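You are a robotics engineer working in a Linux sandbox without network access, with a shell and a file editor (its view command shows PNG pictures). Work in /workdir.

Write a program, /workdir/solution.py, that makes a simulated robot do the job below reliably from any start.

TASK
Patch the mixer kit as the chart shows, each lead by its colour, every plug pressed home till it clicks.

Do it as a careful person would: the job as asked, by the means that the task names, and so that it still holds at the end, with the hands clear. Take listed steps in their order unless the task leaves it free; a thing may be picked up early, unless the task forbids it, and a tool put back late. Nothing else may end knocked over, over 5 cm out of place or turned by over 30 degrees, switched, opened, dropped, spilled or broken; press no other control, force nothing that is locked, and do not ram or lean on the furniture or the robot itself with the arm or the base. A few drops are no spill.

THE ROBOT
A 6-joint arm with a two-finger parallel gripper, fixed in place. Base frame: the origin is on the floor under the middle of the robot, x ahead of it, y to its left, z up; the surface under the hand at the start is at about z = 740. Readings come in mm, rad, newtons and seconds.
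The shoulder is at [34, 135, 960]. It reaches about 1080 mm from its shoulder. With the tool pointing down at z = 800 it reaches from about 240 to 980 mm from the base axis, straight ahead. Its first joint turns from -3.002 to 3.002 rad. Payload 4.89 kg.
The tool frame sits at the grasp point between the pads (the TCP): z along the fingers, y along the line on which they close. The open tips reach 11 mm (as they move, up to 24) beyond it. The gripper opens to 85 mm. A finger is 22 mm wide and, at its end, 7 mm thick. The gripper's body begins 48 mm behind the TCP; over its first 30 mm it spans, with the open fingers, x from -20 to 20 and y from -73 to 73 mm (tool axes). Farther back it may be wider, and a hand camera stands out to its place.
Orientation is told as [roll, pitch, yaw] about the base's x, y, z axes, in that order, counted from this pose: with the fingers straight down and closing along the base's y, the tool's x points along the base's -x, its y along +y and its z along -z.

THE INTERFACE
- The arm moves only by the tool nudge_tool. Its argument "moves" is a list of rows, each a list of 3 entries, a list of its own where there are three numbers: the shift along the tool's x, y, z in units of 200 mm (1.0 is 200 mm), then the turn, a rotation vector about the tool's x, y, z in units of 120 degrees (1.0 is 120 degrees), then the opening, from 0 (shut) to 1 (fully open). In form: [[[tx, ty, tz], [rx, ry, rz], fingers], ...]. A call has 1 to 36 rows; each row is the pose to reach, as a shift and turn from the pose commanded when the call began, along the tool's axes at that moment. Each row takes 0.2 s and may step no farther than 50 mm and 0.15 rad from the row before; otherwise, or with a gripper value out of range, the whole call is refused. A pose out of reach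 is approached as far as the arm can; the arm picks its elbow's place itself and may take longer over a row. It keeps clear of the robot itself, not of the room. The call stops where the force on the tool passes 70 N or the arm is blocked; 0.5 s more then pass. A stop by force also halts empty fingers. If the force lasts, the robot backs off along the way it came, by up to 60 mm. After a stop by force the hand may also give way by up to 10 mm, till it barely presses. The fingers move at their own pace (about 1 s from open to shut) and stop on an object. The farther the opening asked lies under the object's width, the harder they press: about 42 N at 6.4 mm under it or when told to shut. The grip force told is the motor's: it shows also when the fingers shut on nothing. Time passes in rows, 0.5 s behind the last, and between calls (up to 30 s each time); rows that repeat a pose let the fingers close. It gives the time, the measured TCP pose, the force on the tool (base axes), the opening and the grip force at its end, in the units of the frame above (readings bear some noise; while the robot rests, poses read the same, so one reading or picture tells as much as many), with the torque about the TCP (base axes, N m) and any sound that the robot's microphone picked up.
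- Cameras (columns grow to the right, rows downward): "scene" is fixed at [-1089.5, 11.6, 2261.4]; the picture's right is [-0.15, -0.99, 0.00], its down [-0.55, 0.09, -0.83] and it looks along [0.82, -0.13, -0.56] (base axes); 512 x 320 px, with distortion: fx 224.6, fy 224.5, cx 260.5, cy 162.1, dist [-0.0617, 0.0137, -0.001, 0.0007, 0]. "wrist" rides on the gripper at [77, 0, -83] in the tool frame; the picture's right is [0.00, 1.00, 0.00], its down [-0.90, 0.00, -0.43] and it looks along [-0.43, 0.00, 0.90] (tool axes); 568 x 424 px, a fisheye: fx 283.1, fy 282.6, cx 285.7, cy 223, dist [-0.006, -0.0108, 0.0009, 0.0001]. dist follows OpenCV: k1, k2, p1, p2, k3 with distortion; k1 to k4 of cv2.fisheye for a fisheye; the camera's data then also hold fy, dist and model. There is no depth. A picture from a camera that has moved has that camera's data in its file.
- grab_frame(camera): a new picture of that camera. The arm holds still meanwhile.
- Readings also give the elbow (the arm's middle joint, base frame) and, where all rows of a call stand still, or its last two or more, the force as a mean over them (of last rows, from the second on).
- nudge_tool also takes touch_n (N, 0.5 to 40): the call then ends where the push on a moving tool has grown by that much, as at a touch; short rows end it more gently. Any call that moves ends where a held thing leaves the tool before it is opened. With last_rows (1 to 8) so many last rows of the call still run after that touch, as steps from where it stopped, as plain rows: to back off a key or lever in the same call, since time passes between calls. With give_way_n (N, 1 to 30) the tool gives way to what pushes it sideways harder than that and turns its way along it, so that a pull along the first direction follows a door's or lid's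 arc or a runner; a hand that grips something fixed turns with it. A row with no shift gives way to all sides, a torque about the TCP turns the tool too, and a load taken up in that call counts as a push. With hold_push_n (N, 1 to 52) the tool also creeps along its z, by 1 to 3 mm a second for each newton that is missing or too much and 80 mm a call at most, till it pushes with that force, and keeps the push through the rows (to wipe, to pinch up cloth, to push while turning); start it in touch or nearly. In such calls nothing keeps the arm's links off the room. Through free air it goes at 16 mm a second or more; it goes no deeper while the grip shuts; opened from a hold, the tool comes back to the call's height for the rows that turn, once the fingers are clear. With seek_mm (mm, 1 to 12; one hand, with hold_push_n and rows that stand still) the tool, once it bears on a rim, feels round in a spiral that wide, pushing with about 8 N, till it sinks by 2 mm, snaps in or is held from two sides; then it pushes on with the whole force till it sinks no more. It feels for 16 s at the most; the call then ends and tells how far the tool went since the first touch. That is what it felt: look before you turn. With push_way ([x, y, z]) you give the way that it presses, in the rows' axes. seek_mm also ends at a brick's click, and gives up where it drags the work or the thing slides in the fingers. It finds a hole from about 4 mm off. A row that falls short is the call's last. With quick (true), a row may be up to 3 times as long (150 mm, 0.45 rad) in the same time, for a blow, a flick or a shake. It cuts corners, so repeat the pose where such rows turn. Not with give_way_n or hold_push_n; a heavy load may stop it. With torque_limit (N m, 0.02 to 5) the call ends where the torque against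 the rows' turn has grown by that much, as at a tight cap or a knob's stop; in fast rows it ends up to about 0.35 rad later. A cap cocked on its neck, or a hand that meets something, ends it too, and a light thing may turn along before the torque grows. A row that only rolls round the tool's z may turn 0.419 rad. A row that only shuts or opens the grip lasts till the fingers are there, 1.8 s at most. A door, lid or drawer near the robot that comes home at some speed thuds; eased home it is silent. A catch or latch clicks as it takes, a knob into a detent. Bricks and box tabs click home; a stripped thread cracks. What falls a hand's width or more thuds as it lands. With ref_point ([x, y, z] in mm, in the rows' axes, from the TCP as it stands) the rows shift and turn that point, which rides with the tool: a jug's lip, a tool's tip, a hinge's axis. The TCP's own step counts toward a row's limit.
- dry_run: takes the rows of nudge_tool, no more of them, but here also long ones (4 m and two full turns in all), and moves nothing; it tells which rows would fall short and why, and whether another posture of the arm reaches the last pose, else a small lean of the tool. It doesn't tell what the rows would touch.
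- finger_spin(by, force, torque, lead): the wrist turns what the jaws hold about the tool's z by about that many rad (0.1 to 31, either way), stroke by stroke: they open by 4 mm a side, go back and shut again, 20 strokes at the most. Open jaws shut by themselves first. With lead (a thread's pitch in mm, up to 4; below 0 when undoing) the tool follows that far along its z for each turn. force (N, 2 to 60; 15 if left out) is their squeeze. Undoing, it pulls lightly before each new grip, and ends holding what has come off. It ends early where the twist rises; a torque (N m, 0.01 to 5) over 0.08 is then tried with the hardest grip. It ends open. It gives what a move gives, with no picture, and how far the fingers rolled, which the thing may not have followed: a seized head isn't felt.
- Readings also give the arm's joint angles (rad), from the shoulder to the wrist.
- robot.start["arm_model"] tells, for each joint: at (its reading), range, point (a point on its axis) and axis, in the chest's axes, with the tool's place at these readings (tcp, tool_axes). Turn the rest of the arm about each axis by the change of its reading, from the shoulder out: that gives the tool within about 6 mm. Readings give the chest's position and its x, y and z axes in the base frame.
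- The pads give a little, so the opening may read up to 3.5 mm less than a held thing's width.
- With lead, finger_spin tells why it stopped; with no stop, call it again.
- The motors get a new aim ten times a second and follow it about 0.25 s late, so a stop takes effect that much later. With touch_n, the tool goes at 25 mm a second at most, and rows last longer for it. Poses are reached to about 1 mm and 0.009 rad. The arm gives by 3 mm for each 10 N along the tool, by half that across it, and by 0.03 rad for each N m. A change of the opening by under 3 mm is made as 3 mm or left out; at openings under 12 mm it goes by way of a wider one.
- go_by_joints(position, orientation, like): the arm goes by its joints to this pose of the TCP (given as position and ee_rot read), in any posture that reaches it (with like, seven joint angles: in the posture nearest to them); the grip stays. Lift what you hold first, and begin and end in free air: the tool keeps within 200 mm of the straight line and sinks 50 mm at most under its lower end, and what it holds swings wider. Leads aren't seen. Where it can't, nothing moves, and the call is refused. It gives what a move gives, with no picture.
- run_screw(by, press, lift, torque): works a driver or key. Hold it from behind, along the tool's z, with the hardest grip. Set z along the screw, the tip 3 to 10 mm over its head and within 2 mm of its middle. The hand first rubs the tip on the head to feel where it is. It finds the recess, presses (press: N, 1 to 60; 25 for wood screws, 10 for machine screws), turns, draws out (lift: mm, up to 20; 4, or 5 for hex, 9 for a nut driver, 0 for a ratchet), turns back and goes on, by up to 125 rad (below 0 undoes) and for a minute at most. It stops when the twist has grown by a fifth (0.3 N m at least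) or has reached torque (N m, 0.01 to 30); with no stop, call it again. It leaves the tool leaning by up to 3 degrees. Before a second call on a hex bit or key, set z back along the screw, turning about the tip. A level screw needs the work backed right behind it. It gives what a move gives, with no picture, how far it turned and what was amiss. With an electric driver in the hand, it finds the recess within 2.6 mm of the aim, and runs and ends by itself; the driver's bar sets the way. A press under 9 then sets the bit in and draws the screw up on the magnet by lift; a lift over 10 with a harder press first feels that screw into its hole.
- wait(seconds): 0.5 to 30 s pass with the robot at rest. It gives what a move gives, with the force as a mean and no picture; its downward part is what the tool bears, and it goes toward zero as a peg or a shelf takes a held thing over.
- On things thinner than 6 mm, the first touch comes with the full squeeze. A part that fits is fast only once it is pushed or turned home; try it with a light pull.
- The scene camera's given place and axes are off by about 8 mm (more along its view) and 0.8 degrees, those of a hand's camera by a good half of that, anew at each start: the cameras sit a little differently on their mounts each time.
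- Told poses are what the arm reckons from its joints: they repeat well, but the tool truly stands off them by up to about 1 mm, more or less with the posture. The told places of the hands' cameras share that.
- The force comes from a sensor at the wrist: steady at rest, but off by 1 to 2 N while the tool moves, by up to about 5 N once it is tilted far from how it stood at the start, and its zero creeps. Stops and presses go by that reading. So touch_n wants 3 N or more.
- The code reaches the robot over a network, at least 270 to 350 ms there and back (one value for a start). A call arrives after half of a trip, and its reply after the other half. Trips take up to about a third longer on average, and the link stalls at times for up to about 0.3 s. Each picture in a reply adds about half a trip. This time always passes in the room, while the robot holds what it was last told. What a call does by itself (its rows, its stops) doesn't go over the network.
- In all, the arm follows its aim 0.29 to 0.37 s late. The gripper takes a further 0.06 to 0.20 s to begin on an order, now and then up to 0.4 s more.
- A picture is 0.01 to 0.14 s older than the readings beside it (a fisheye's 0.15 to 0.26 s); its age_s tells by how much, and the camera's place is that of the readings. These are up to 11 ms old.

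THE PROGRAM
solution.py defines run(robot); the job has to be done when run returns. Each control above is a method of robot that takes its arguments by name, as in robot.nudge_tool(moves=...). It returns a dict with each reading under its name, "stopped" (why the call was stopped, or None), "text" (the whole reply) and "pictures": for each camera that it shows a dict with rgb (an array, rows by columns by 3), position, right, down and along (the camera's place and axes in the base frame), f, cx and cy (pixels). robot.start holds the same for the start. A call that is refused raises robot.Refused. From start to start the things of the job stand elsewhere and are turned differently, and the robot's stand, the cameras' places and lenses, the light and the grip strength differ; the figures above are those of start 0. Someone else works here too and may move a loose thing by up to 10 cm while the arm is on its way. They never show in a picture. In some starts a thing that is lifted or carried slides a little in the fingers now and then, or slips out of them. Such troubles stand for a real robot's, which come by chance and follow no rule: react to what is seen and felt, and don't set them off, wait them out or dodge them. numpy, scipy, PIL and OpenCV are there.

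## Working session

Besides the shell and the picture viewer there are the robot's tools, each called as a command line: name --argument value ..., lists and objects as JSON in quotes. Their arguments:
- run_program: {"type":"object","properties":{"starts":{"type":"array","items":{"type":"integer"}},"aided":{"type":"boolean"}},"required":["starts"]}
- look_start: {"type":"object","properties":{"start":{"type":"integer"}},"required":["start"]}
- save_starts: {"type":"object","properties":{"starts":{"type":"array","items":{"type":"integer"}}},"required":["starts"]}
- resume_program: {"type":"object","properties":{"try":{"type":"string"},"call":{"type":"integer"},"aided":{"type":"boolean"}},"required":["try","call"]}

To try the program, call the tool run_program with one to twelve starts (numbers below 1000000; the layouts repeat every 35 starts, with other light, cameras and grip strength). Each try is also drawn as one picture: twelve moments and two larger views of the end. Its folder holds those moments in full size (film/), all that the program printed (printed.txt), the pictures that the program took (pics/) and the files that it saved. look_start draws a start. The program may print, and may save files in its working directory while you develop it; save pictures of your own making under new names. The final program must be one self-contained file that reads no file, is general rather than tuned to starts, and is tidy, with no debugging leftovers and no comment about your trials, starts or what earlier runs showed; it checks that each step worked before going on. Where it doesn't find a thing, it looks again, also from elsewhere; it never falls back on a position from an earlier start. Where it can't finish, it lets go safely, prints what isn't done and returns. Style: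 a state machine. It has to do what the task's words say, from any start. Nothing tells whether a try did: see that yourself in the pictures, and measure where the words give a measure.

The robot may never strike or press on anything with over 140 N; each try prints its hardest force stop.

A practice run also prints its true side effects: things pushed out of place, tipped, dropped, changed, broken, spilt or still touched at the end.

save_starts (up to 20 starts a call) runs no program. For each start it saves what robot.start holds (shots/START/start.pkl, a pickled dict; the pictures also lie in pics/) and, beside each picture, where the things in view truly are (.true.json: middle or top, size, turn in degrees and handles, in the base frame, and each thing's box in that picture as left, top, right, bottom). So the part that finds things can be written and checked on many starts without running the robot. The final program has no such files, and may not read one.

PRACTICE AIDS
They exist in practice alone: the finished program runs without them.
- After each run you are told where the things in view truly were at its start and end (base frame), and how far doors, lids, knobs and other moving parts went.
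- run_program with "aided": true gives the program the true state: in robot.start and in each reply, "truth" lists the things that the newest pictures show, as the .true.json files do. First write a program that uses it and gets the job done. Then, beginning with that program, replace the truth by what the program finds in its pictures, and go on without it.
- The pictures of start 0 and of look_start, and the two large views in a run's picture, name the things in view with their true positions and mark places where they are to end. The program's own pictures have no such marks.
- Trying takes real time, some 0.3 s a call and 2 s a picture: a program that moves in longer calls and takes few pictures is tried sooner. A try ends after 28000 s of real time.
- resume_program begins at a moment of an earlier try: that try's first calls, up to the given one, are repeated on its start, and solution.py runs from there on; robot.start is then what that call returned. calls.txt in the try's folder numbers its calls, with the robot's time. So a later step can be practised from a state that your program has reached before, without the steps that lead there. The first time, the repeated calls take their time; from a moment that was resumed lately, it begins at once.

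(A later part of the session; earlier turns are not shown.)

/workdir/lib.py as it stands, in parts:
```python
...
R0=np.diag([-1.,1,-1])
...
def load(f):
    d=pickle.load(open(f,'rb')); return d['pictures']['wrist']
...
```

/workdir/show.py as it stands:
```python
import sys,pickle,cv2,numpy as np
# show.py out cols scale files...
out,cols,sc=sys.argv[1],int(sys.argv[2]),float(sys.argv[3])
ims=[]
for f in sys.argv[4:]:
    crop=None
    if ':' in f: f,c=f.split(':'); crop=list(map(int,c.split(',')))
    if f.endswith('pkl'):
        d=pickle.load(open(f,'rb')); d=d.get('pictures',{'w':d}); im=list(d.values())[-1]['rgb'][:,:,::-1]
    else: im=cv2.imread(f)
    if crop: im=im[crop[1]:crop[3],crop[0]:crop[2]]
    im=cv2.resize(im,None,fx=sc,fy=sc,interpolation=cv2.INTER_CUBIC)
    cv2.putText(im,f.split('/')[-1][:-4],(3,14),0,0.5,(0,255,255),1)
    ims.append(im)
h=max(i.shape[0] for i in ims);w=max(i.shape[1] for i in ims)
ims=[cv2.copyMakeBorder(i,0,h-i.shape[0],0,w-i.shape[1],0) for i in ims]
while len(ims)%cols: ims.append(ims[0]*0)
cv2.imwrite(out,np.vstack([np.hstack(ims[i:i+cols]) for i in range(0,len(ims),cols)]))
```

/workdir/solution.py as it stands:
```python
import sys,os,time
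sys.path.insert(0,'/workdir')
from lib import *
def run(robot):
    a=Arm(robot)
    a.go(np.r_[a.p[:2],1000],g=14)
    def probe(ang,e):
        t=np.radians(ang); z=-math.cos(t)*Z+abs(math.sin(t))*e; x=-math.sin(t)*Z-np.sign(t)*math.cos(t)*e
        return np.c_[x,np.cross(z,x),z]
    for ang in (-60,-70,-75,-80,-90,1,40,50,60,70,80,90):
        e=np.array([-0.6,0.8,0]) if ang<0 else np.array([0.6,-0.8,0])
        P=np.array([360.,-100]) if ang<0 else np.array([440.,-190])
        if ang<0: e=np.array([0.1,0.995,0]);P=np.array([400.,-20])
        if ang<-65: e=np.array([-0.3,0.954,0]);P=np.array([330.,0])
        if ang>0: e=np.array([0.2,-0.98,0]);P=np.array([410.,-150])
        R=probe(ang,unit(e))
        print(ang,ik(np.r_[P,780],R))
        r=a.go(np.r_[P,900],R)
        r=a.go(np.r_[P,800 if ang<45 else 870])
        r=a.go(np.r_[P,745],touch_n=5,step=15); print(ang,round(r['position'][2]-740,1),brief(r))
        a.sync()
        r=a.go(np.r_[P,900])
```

```bash
cd /workdir; R=runs/008_start31; grep time $R/printed.txt | sed 's/| finger_gap[^|]*| grasp_force[^|]*//; s/the force on the tool changed.*/TOUCH/' | cut -c1-330
```

```text
-60 21.6 time: 9.7 | position: [400.0, -20.1, 761.6] | ee_rot: [0.002, 1.051, -1.667] | wrist_force: [1.7, 2.9, 0.9] | ft_torque: [-0.17, 0.18, 0.14] | stopped in row 4: TOUCH
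-70 20.5 time: 17.8 | position: [330.1, 0.2, 760.5] | ee_rot: [-0.009, 1.213, -1.281] | wrist_force: [2.1, 3.1, -1.3] | ft_torque: [0.03, 0.22, 0.38] | stopped in row 4: TOUCH
-75 29.9 time: 25.0 | position: [329.7, -0.7, 769.9] | ee_rot: [0.009, 1.311, -1.253] | wrist_force: [2.0, 3.1, -1.1] | ft_torque: [0.02, 0.21, 0.38] | stopped in row 3: TOUCH
-80 38.1 time: 31.6 | position: [330.3, 0.2, 778.1] | ee_rot: [0.007, 1.394, -1.262] | wrist_force: [1.8, 3.8, -1.0] | ft_torque: [0.04, 0.18, 0.4] | stopped in row 3: TOUCH
-90 53.3 time: 38.0 | position: [330.1, -0.1, 793.3] | ee_rot: [-1.91, 1.566, 3.107] | wrist_force: [1.9, 4.4, -1.2] | ft_torque: [0.17, 0.16, 0.42] | stopped in row 2: TOUCH
1 24.4 time: 47.5 | position: [410.3, -149.8, 764.4] | ee_rot: [0.004, -0.013, -1.365] | wrist_force: [0.0, -0.1, 0.8] | ft_torque: [0.02, 0.0, 0.02] | stopped in row 4: TOUCH
40 26.0 time: 55.6 | position: [410.0, -149.3, 766.0] | ee_rot: [0.0, -0.7, -1.37] | wrist_force: [-2.5, -0.3, 1.8] | ft_torque: [0.09, -0.28, 0.26] | stopped in row 4: TOUCH
50 24.2 time: 65.6 | position: [410.3, -149.9, 764.2] | ee_rot: [-0.002, -0.876, -1.37] | wrist_force: [-2.8, -0.5, 2.5] | ft_torque: [0.06, -0.29, 0.36] | stopped in row 9: TOUCH
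60 32.0 time: 75.2 | position: [410.0, -150.7, 772.0] | ee_rot: [-0.006, -1.033, -1.367] | wrist_force: [-2.7, 0.3, 0.6] | ft_torque: [-0.02, -0.25, 0.34] | stopped in row 8: TOUCH
70 61.7 time: 83.5 | position: [409.2, -149.6, 801.7] | ee_rot: [0.002, -1.229, -1.368] | wrist_force: [-3.7, 0.9, -0.4] | ft_torque: [-0.16, -0.24, 0.53] | the forearm leant on something, up to 32 N | stops so far: 1 | stopped in row 6: the arm was blocked (forearm on something outside); the commanded pose is now the measured o
80 154.5 time: 89.0 | position: [409.8, -149.7, 894.5] | ee_rot: [-0.002, -1.325, -1.365] | wrist_force: [-3.1, 1.2, 0.0] | ft_torque: [-0.14, -0.16, 0.42] | out of reach, approached as far as the arm can: row 1 (row 1: the arm would meet the robot's body; short by 14.0 mm and 0.0 rad) | stops so far: 1
90 155.6 time: 93.9 | position: [410.3, -148.6, 895.6] | ee_rot: [-0.002, -1.325, -1.365] | wrist_force: [-3.3, 0.5, 0.4] | ft_torque: [-0.02, -0.15, 0.46] | out of reach, approached as far as the arm can: row 1 (row 1: the arm would meet the robot's body; short by 13.0 mm and 0.0 rad) | stops so far: 1
```

View /workdir/runs/008_start31/film.png

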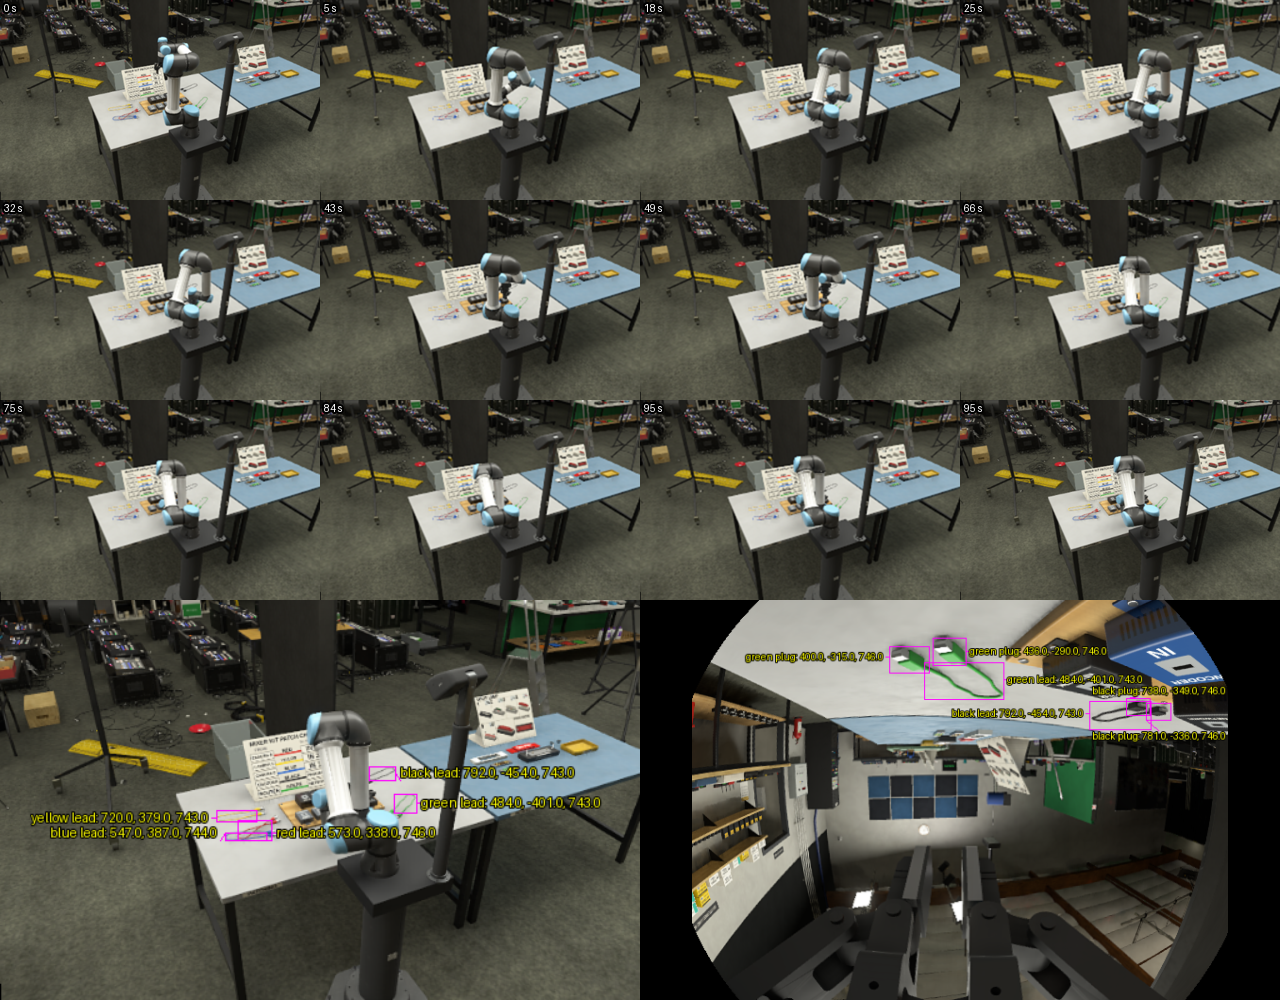

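```bash
cd /workdir
python3 show.py v/a.png 3 1.2 shots/{5,11,20,24,25,32,16,9,19}/pics/000_scene.png
```

```text
(no output)
```

View /workdir/v/a.png

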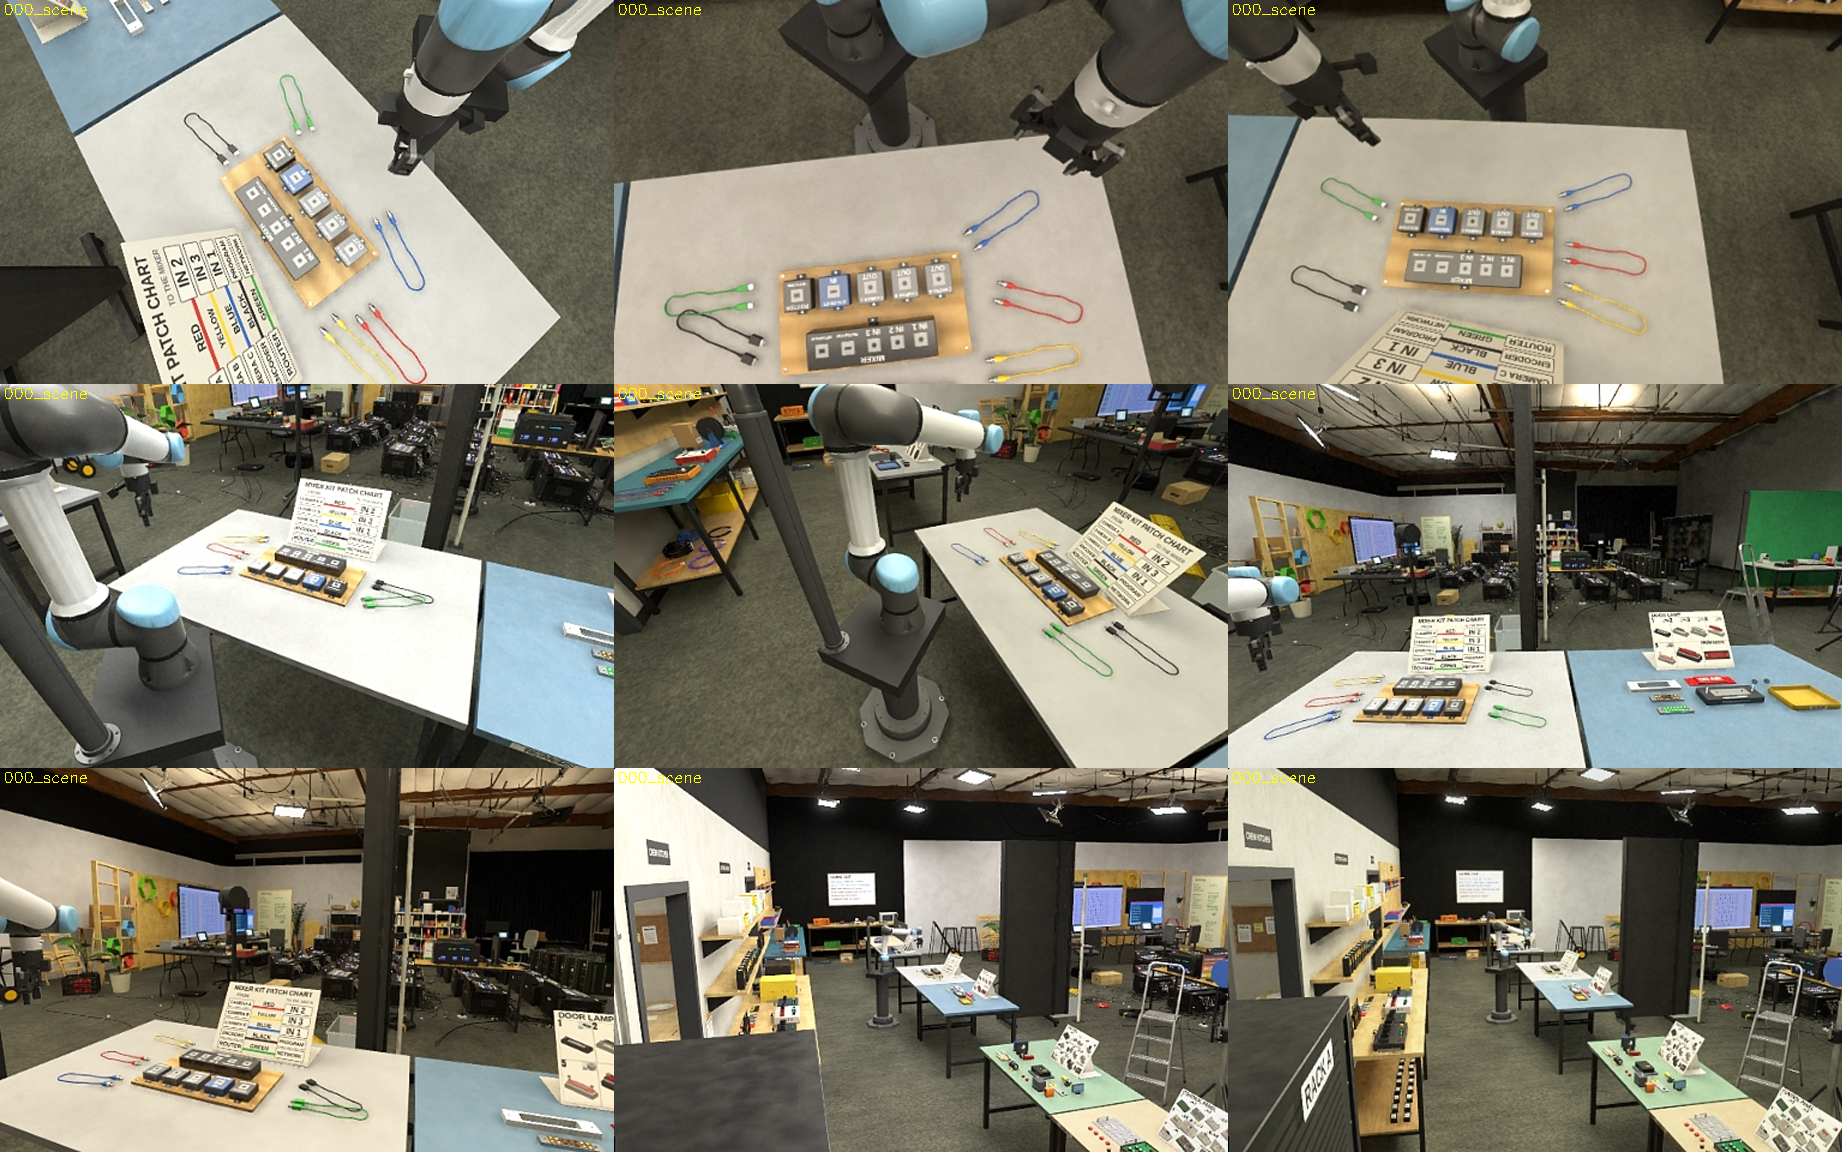

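```bash
cd /workdir; mkdir -p src
cat > src/10_base.py <<'E'
import math

import cv2
import numpy as np
from scipy import ndimage
from scipy.optimize import least_squares
from scipy.spatial.transform import Rotation

UP = np.array([0.0, 0.0, 1.0])

# ---------------------------------------------------------------- geometry


def unit(v):
    v = np.asarray(v, float)
    return v / np.linalg.norm(v)


def heading(angle):
    return np.array([math.cos(angle), math.sin(angle), 0.0])


def bearing(v):
    return math.atan2(v[1], v[0])


def wrap(angle):
    return (angle + math.pi) % (2 * math.pi) - math.pi


def cross(a, b):
    return np.array([a[1] * b[2] - a[2] * b[1], a[2] * b[0] - a[0] * b[2], a[0] * b[1] - a[1] * b[0]])


def turn(rotvec):
    return cv2.Rodrigues(np.asarray(rotvec, float))[0]


def rotvec_of(R):
    return Rotation.from_matrix(R).as_rotvec()


def nearest_rotation(M):
    u, _, vt = np.linalg.svd(M)
    return u @ vt


def at_height(p, z):
    return np.array([p[0], p[1], z], float)


def tool_pose(reply):
    R = Rotation.from_euler("xyz", reply["ee_rot"]).as_matrix() @ np.diag([-1.0, 1.0, -1.0])
    return np.array(reply["position"], float), R


# ---------------------------------------------------------------- the arm's kinematics

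SHOULDER = np.array([60.0, 0.0, 960.0])
UPPER_ARM, FOREARM, SIDE_OFFSET, WRIST_LINK, HAND_LENGTH = 425.0, 392.0, 134.0, 100.0, 242.0
JOINT_RANGE = np.array([[-2.6, 2.6], [-1.2, 1.7], [0.22, 2.66], [-1.0, 4.5], [0.3, 2.84], [-3.0, 3.0]])


def arm_plane(p, z):
    """Turn of the first joint, the shoulder's axis and the second wrist axis for a TCP and a finger direction."""
    w = p - HAND_LENGTH * z - SHOULDER
    q0 = bearing(w) - math.asin(min(1.0, SIDE_OFFSET / max(math.hypot(w[0], w[1]), 1.0)))
    side = heading(q0 + math.pi / 2)
    return q0, side, unit(cross(z, side))


def wrist_roll(p, R):
    link = arm_plane(p, R[:, 2])[2]
    return math.atan2(cross(R[:, 0], link) @ R[:, 2], -link @ R[:, 0])


def joints_for(p, R):
    """The six joint angles with the elbow up, or None where the pose is out of easy reach."""
    z = R[:, 2]
    q0, side, link = arm_plane(p, z)
    out = heading(q0)
    w = p - HAND_LENGTH * z - WRIST_LINK * link - SHOULDER
    a, b = w @ out, w[2]
    c = (a * a + b * b - UPPER_ARM ** 2 - FOREARM ** 2) / (2 * UPPER_ARM * FOREARM)
    if abs(c) > 1 or a < 120:
        return None
    elbow = math.acos(c)
    lift = math.atan2(a, b) - math.atan2(FOREARM * math.sin(elbow), UPPER_ARM + FOREARM * c)
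    q = np.array([q0, lift, elbow, lift + elbow - math.atan2(-link[2], link @ out),
                  math.acos(np.clip(z @ side, -1, 1)), wrist_roll(p, R)])
    return q if np.all((q > JOINT_RANGE[:, 0]) & (q < JOINT_RANGE[:, 1])) else None


def between(start, end, pivot=np.zeros(3), step=40.0, angle=0.13):
    """Poses from start to end: the pivot (tool frame) goes straight, and the last joint stays in its range."""
    (p0, R0), (p1, R1) = start, end
    a, b = p0 + R0 @ pivot, p1 + R1 @ pivot
    roll0, roll1 = wrist_roll(p0, R0), wrist_roll(p1, R1)
    axis = cross(R0[:, 2], R1[:, 2])
    swing = axis / max(np.linalg.norm(axis), 1e-9) * math.atan2(np.linalg.norm(axis), R0[:, 2] @ R1[:, 2])
    twist = rotvec_of((turn(swing) @ R0).T @ R1)[2]
    if abs(twist - (roll1 - roll0)) > math.pi:
        twist -= math.copysign(2 * math.pi, twist)
    turned = math.hypot(np.linalg.norm(swing), twist)
    n = max(1, math.ceil(max((np.linalg.norm(b - a) + turned * np.linalg.norm(pivot)) / step, turned / angle)))
    poses = []
    for t in np.arange(1, n + 1) / n:
        R = turn(swing * t) @ R0 @ turn(UP * twist * t)
        poses.append((a + (b - a) * t - R @ pivot, R))
    return poses


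# ---------------------------------------------------------------- the hand's camera

LENS_PLACE = np.array([77.0, 0.0, -83.0])
LENS_AXES = nearest_rotation(np.array([[0, 1, 0], [-0.9023, 0, -0.4313], [-0.4313, 0, 0.9023]]).T)


def viewing_pose(target, distance, lens_side, slant=0.0):
    """Tool pose that shows the target in the part of the picture that the fingers leave free.

    The camera stands on the lens_side (a bearing) of the hand and sees the target from a direction
    that leans by slant from the vertical, toward that side."""
    side = heading(lens_side)
    eye = target + distance * (math.cos(slant) * UP + math.sin(slant) * side)
    lean = slant + 0.24
    along = -math.cos(lean) * UP - math.sin(lean) * side
    down = math.sin(lean) * UP - math.cos(lean) * side
    R = np.column_stack([cross(down, along), down, along]) @ LENS_AXES.T
    return eye - R @ LENS_PLACE, R


class View:
    """A picture of the hand's camera with its geometry."""

    def __init__(self, picture, mount=np.zeros(6)):
        self.rgb = np.asarray(picture["rgb"])
        self.told_place = np.array(picture["position"], float)
        self.told_axes = nearest_rotation(np.column_stack([picture["right"], picture["down"], picture["along"]]))
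        self.focal = np.array([picture["f"], picture["fy"]])
        self.centre = np.array([picture["cx"], picture["cy"]])
        self.dist = np.array(picture["dist"])
        self.remount(mount)

    def remount(self, mount):
        """Apply the error of the camera's mount: a shift and a turn in the camera's own axes."""
        self.place = self.told_place + self.told_axes @ mount[:3]
        self.axes = self.told_axes @ turn(mount[3:])

    def _stretch(self, theta):
        t, k = theta * theta, self.dist
        return 1 + t * (k[0] + t * (k[1] + t * (k[2] + t * k[3])))

    def project(self, points):
        q = (np.asarray(points, float) - self.place) @ self.axes
        r = np.hypot(q[..., 0], q[..., 1]) + 1e-9
        theta = np.minimum(np.arctan2(r, q[..., 2]), 1.5)
        return q[..., :2] * (theta * self._stretch(theta) / r)[..., None] * self.focal + self.centre

    def rays(self, pixels):
        m = (np.asarray(pixels, float) - self.centre) / self.focal
        r = np.linalg.norm(m, axis=-1) + 1e-9
        theta = r
        for _ in range(5):
            theta = r / self._stretch(theta)
        return np.concatenate([m * (np.sin(theta) / r)[..., None], np.cos(theta)[..., None]], -1) @ self.axes.T

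    def on_level(self, pixels, z):
        d = self.rays(pixels)
        return self.place + d * ((z - self.place[2]) / np.minimum(d[..., 2], -1e-3))[..., None]

    def shows(self, points):
        """Whether points fall inside the lens's circle and clear of the hand."""
        uv = self.project(points)
        u, v = uv[..., 0], uv[..., 1]
        off = np.abs(u - self.centre[0])
        inside = (u > 2) & (u < self.rgb.shape[1] - 3) & (v > 2) & (np.linalg.norm(uv - self.centre, axis=-1) < 282)
        return inside & (v < np.where(off < 105, 240, 305))

    def sample(self, points, image=None):
        """The picture's values at a 2-d array of points."""
        uv = self.project(points).astype(np.float32)
        image = self.rgb.astype(np.float32) if image is None else image
        return cv2.remap(image, uv[..., 0], uv[..., 1], cv2.INTER_LINEAR, borderMode=cv2.BORDER_REPLICATE)

    def balanced(self):
        """The picture in units of the table top's colour."""
        rgb = self.rgb.astype(np.float32)
        some = rgb[20:300:4, 80:490:4].reshape(-1, 3)
        grey = some[np.ptp(some, axis=1) < 0.3 * some.max(axis=1)]
        grey = grey if len(grey) > 50 else some
        light = grey.sum(axis=1)
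        return rgb / np.median(grey[light >= np.percentile(light, 60)], axis=0).astype(np.float32)


def grid(centre, right, down, half_width, half_height, pitch):
    """Points of a plane, laid out like the pixels of a picture."""
    a = np.arange(-round(half_width / pitch), round(half_width / pitch) + 1) * pitch
    b = np.arange(-round(half_height / pitch), round(half_height / pitch) + 1) * pitch
    return centre + a[None, :, None] * right + b[:, None, None] * down


def peak_of(score):
    """Height and sub-pixel (column, row) of the highest value."""
    row, col = np.unravel_index(np.argmax(score), score.shape)

    def vertex(line, i):
        if i in (0, len(line) - 1):
            return float(i)
        return i + 0.5 * (line[i - 1] - line[i + 1]) / min(line[i - 1] - 2 * line[i] + line[i + 1], -1e-9)

    return float(score[row, col]), np.array([vertex(score[row], col), vertex(score[:, col], row)])

E
cat > src/20_kit.py <<'E'

# ---------------------------------------------------------------- the kit

# Kit frame: origin on the table under camera A's socket, u along the front row, v toward the mixer.
SOCKETS = {
    "CAMERA A": ("bnc", (0.0, 0.0, 39.0)),
    "CAMERA B": ("bnc", (80.0, 0.0, 39.0)),
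    "CAMERA C": ("bnc", (160.0, 0.0, 39.0)),
    "ENCODER": ("hdmi", (246.0, 0.0, 39.0)),
    "ROUTER": ("rj45", (332.0, 0.0, 39.0)),
    "IN 1": ("bnc", (56.0, 123.0, 52.0)),
    "IN 2": ("bnc", (108.0, 123.0, 52.0)),
    "IN 3": ("bnc", (160.0, 123.0, 52.0)),
    "PROGRAM": ("hdmi", (218.0, 123.0, 52.0)),
    "NETWORK": ("rj45", (276.0, 123.0, 52.0)),
}
HOLES = {"bnc": (10.0, 10.0), "hdmi": (15.5, 6.0), "rj45": (13.0, 9.5)}
PLATE_SIDE = 28.0
BOARD = (-53.0, 385.0, -55.0, 178.0, 9.0)
TABLE_GUESS = 740.0


class Kit:
    def __init__(self, pose):
        self.pose = np.array(pose, float)
        self.origin, self.table = self.pose[:3], self.pose[2]
        self.u, self.v = heading(pose[3]), heading(pose[3] + math.pi / 2)
        self.axes = np.column_stack([self.u, self.v, UP])

    def world(self, local):
        return self.origin + np.asarray(local, float) @ self.axes.T

    def local(self, points):
        return (np.asarray(points, float) - self.origin) @ self.axes

    def socket(self, name):
        return self.world(SOCKETS[name][1])

    def middle(self):
        return self.world([(BOARD[0] + BOARD[1]) / 2, (BOARD[2] + BOARD[3]) / 2, 40.0])


def board_outline(view):
    """Smallest rectangle round the wooden board in a view: middle, sides and bearing of the long side."""
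    hsv = cv2.cvtColor(view.balanced(), cv2.COLOR_RGB2HSV)
    wood = (hsv[..., 0] > 22) & (hsv[..., 0] < 44) & (hsv[..., 1] > 0.3) & (hsv[..., 2] > 0.45)
    wood = ndimage.binary_opening(wood, iterations=2)
    pixels = np.argwhere(wood)[:, ::-1]
    points = view.on_level(pixels, TABLE_GUESS + BOARD[4])
    points = points[np.linalg.norm(points[:, :2], axis=1) < 1200, :2]
    if len(points) < 150:
        return None
    cells = ((points + 1200) / 8).astype(int)
    plan = np.zeros((301, 301), bool)
    plan[cells[:, 0], cells[:, 1]] = True
    labels = ndimage.label(ndimage.binary_dilation(plan, iterations=3))[0][cells[:, 0], cells[:, 1]]
    points = points[labels == np.bincount(labels).argmax()]
    middle, (a, b), angle = cv2.minAreaRect(points.astype(np.float32))
    return at_height(middle, TABLE_GUESS), (max(a, b), min(a, b)), math.radians(angle + (90 if a < b else 0))


def socket_pattern(kind, pitch):
    """A socket's light plate with its hole, as seen from above."""
    p = grid(np.zeros(2), np.array([1.0, 0.0]), np.array([0.0, 1.0]), 17.0, 17.0, pitch)
    x, y = np.abs(p[..., 0]), np.abs(p[..., 1])
    w, h = HOLES[kind]
    hole = np.hypot(x, y) - w / 2 if kind == "bnc" else np.maximum(x - w / 2, y - h / 2)
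    plate = np.minimum(PLATE_SIDE / 2 - np.maximum(x, y), hole)
    return (0.5 + 0.5 * np.tanh(plate / 0.7)).astype(np.float32)


def find_socket(view, kit, name, reach):
    """Match quality and pixel of a socket, looked for within reach of where the kit's pose puts it."""
    pitch = 0.5
    centre = kit.socket(name)
    if not view.shows(grid(centre, kit.u, kit.v, 18.0, 18.0, 18.0)).all():
        return 0.0, None
    patch = view.sample(grid(centre, kit.u, kit.v, 17 + reach, 17 + reach, pitch))[..., 0]
    pattern = socket_pattern(SOCKETS[name][0], pitch)
    score = cv2.matchTemplate(*[a - cv2.GaussianBlur(a, (0, 0), 6) for a in (patch, pattern)], cv2.TM_CCOEFF_NORMED)
    quality, at = peak_of(score)
    shift = at * pitch - reach
    return quality, view.project(centre + shift[0] * kit.u + shift[1] * kit.v)


def sight_sockets(views, kit, reach):
    found = [(view, name, *find_socket(view, kit, name, reach)) for view in views for name in SOCKETS]
    return [(view, name, pixel) for view, name, quality, pixel in found if quality > 0.6]


def fit_kit(sightings, kit, mount):
    """Kit pose and camera mount that explain the sightings best, and the typical miss in pixels."""
    views = {id(view): view for view, _, _ in sightings}.values()

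    def misses(x):
        for view in views:
            view.remount(x[4:])
        trial = Kit(x[:4])
        pixels = [view.project(trial.socket(name)) - pixel for view, name, pixel in sightings]
        return np.concatenate(pixels + [x[4:7] / 15, x[7:] / 0.03, [(x[2] - TABLE_GUESS) / 10]])

    fit = least_squares(misses, np.concatenate([kit.pose, mount]), loss="soft_l1", f_scale=0.5, x_scale="jac")
    miss = np.percentile(np.abs(misses(fit.x)[:-7]), 80)
    return Kit(fit.x[:4]), fit.x[4:], miss


def recognise_kit(view):
    """The kit's pose from a view of the whole board, or None."""
    outline = board_outline(view)
    if outline is None:
        return None
    middle, _, angle = outline
    guesses = []
    for yaw in (angle, angle + math.pi):
        kit = Kit([*middle, yaw])
        kit = Kit([*(2 * middle - kit.middle())[:2], TABLE_GUESS, yaw])
        guesses.append((sight_sockets([view], kit, 16.0), kit))
    sightings, kit = max(guesses, key=lambda guess: len(guess[0]))
    if len(sightings) < 6:
        return None
    kit, _, miss = fit_kit(sightings, kit, np.zeros(6))
    return kit if miss < 1.0 else None

E
cat > t3.py <<'E'
import pickle,glob
for f in sorted(glob.glob('src/[12]*.py')): exec(open(f).read())
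np.set_printoptions(precision=1,suppress=True)
for s in range(35):
    v=View(pickle.load(open(f'shots/{s}/start.pkl','rb'))['pictures']['wrist'])
    o=board_outline(v); k=recognise_kit(v)
    print(s,o[0][:2],np.array(o[1]),round(np.degrees(o[2])),k and k.pose)
for n in 'abe':
    v=View(pickle.load(open(f'runs/004_start31/{n}.pkl','rb'))['pictures']['wrist'])
    o=board_outline(v); k=recognise_kit(v)
    print(o,k and k.pose, k and [round(find_socket(v,k,n,5)[0],2) for n in SOCKETS])
E
python3 t3.py
```

```text
0 [573.3 418.9] [442.8 236.5] 135 [417.6 498.6 738.6   5.5]
1 [547.3 451.4] [462.5 244.1] 136 None
2 [421.9 489.5] [443.5 241.7] 135 None
3 [532.3 525.4] [442.6 237.9] 135 None
4 [544.6 523.7] [455.9 243.5] 135 None
5 [469.7 529.9] [449.9 242.8] 135 None
6 [499.3 420.7] [452.4 244.3] 134 None
7 [545.2 383.1] [454.3 244.4] 135 [387.  458.5 741.7   5.5]
8 [549.6 442.1] [318.6 241.1] 135 None
9 [573. 421.] [443.9 237.2] 135 None
10 [576.7 491.5] [446.4 240.6] 134 None
11 [585.2 490.5] [464.6 248.2] 135 None
12 [486.2 436.9] [397.1 244.7] 135 None
13 [575.4 482.4] [442.6 236.7] 135 None
14 [500. 496.] [466.1 247.7] 136 [346.3 564.8 743.2   5.5]
15 [584.3 344.4] [450.7 240.1] 135 None
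16 [567.6 417.9] [452.5 239.2] 135 None
17 [528.2 377.1] [446.3 239.4] 135 None
18 [500.8 555.1] [448.4 241. ] 135 None
19 [578.3 417.6] [454.6 243.7] 135 None
20 [466.8 446.1] [449.8 240.9] 135 [311.6 524.5 740.2   5.5]
21 [505.  420.1] [455.8 244.2] 135 [345.2 498.  742.1   5.5]
22 [577.1 486.6] [447.  239.4] 135 [421.2 565.4 739.5   5.5]
23 [464.7 454.5] [455.2 242.5] 135 [305.8 529.4 741.9   5.5]
24 [503.7 407.6] [386.4 236.9] 136 None
25 [491.  485.7] [448.2 240.6] 134 None
26 [534.4 386.1] [452.1 242.2] 135 None
27 [649.5 419.7] [449.  242.5] 135 None
28 [543.  450.7] [451.8 245.5] 135 None
29 [505.4 433.4] [462.9 249.9] 135 [345.9 500.5 742.9   5.5]
30 [604.9 -61.7] [453.3 242.7] 90 [546.9 103.4 741.2   4.7]
31 [603.7 -72.5] [455.2 241.8] 89 [546.9  97.7 741.6   4.7]
32 [641.7 492.9] [458.  244.8] 135 None
33 [607.3 381.1] [444.1 238.8] 135 None
34 [572.  415.6] [447.  238.4] 135 [419.4 494.3 740.2   5.5]
(array([604.3, -73.4, 740. ]), (456.863037109375, 243.2484893798828), 1.5641805020149218) None None
(array([603.2, -73.4, 740. ]), (463.6084899902344, 247.2300262451172), 1.563563847064514) [546.8  99.9 741.4   4.7] [0.9, 0.9, 0.9, 0.94, 0.93, 0.0, 0.0, 0.0, 0.0, 0.95]
(array([637.9, -67.9, 740. ]), (455.3643493652344, 171.07669067382812), 1.5643598659143385) None None
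```

```bash
cd /workdir; cat > src/50_hand.py <<'E'

# ---------------------------------------------------------------- moving the hand

FULL_GAP, LOOK_GAP = 85.0, 30.0


class Hand:
    """The robot's controls in terms of poses in the base frame."""

    def __init__(self, robot):
        self.robot = robot
        self.reply = robot.start
        self.gap = self.reply["finger_gap"]
        self.mount = np.zeros(6)

    @property
    def pose(self):
        return tool_pose(self.reply)

    @property
    def force(self):
        return np.array(self.reply.get("mean force", self.reply["wrist_force"]), float)

    @property
    def width(self):
        return self.reply["finger_gap"]

    @property
    def clicked(self):
        return any(word in str(self.reply.get("heard", "")) for word in ("snap", "click"))

    def follow(self, poses, gap=None, **options):
        """Run through the poses; False if the robot stopped on the way."""
        self.gap = self.gap if gap is None else gap
        for i in range(0, len(poses), 36):
            p0, R0 = self.pose
            moves = [[(R0.T @ (p - p0) / 200).tolist(), (rotvec_of(R0.T @ R) / math.radians(120)).tolist(),
                      min(1.0, self.gap / FULL_GAP)] for p, R in poses[i:i + 36]]
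            self.reply = self.robot.nudge_tool(moves=moves, **options)
            if self.reply["stopped"]:
                return False
        return True

    def go(self, *goals, gap=None, step=40.0, **options):
        poses = [self.pose]
        for goal in goals:
            poses += between(poses[-1], goal, step=step)
        return self.follow(poses[1:], gap, **options)

    def shift(self, by, **options):
        p, R = self.pose
        return self.go((p + by, R), **options)

    def grip(self, gap):
        self.follow([self.pose], gap)

    def look(self):
        return View(self.robot.grab_frame(camera="wrist")["pictures"]["wrist"], self.mount)

E
cat > dev_survey.py <<'E'

import pickle
def run(robot):
    h=Hand(robot)
    out=[]
    def look(tag):
        r=robot.grab_frame(camera='wrist'); out.append((tag,r)); return View(r['pictures']['wrist'])
    def see(tag,*a):
        pose=viewing_pose(*a)
        q=joints_for(*pose)
        if q is None: print(tag,'unreachable'); return
        h.go(pose,gap=LOOK_GAP)
        if h.reply['stopped'] or 'out of reach' in h.reply['text']: print(tag,h.reply['text'])
        return look(tag)
    mid,size,ang=board_outline(View(robot.start['pictures']['wrist']))
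    v=see('o1',mid,400,bearing(mid)+math.pi)
    mid,size,ang=board_outline(v)
    if heading(ang+math.pi/2)@mid<0: ang+=math.pi
    v=see('o2',mid,330,ang-math.pi/2)
    mid,size,_=board_outline(v)
    kit=Kit([*mid,ang]); kit=Kit([*(2*mid-kit.middle())[:2],740,ang])
    print(kit.pose,size,kit.local(SHOULDER))
    f=ang-math.pi/2
    see('c1',kit.world([110,50,45]),225,f-1.2,0.25)
    see('c2',kit.world([160,55,45]),200,f,0.0)
    see('c3',kit.world([220,50,45]),225,f+1.2,0.25)
    see('c4',kit.world([160,50,45]),230,f,0.55)
    see('ch',kit.world([160,320,130]),330,f,0.7)
    see('L',kit.world([-160,50,0]),380,f,0.2)
    see('R',kit.world([490,50,0]),380,f,0.2)
    pickle.dump(out,open('survey.pkl','wb'))
E
cat src/10_base.py src/20_kit.py src/50_hand.py dev_survey.py > solution.py
```

```text
(no output)
```

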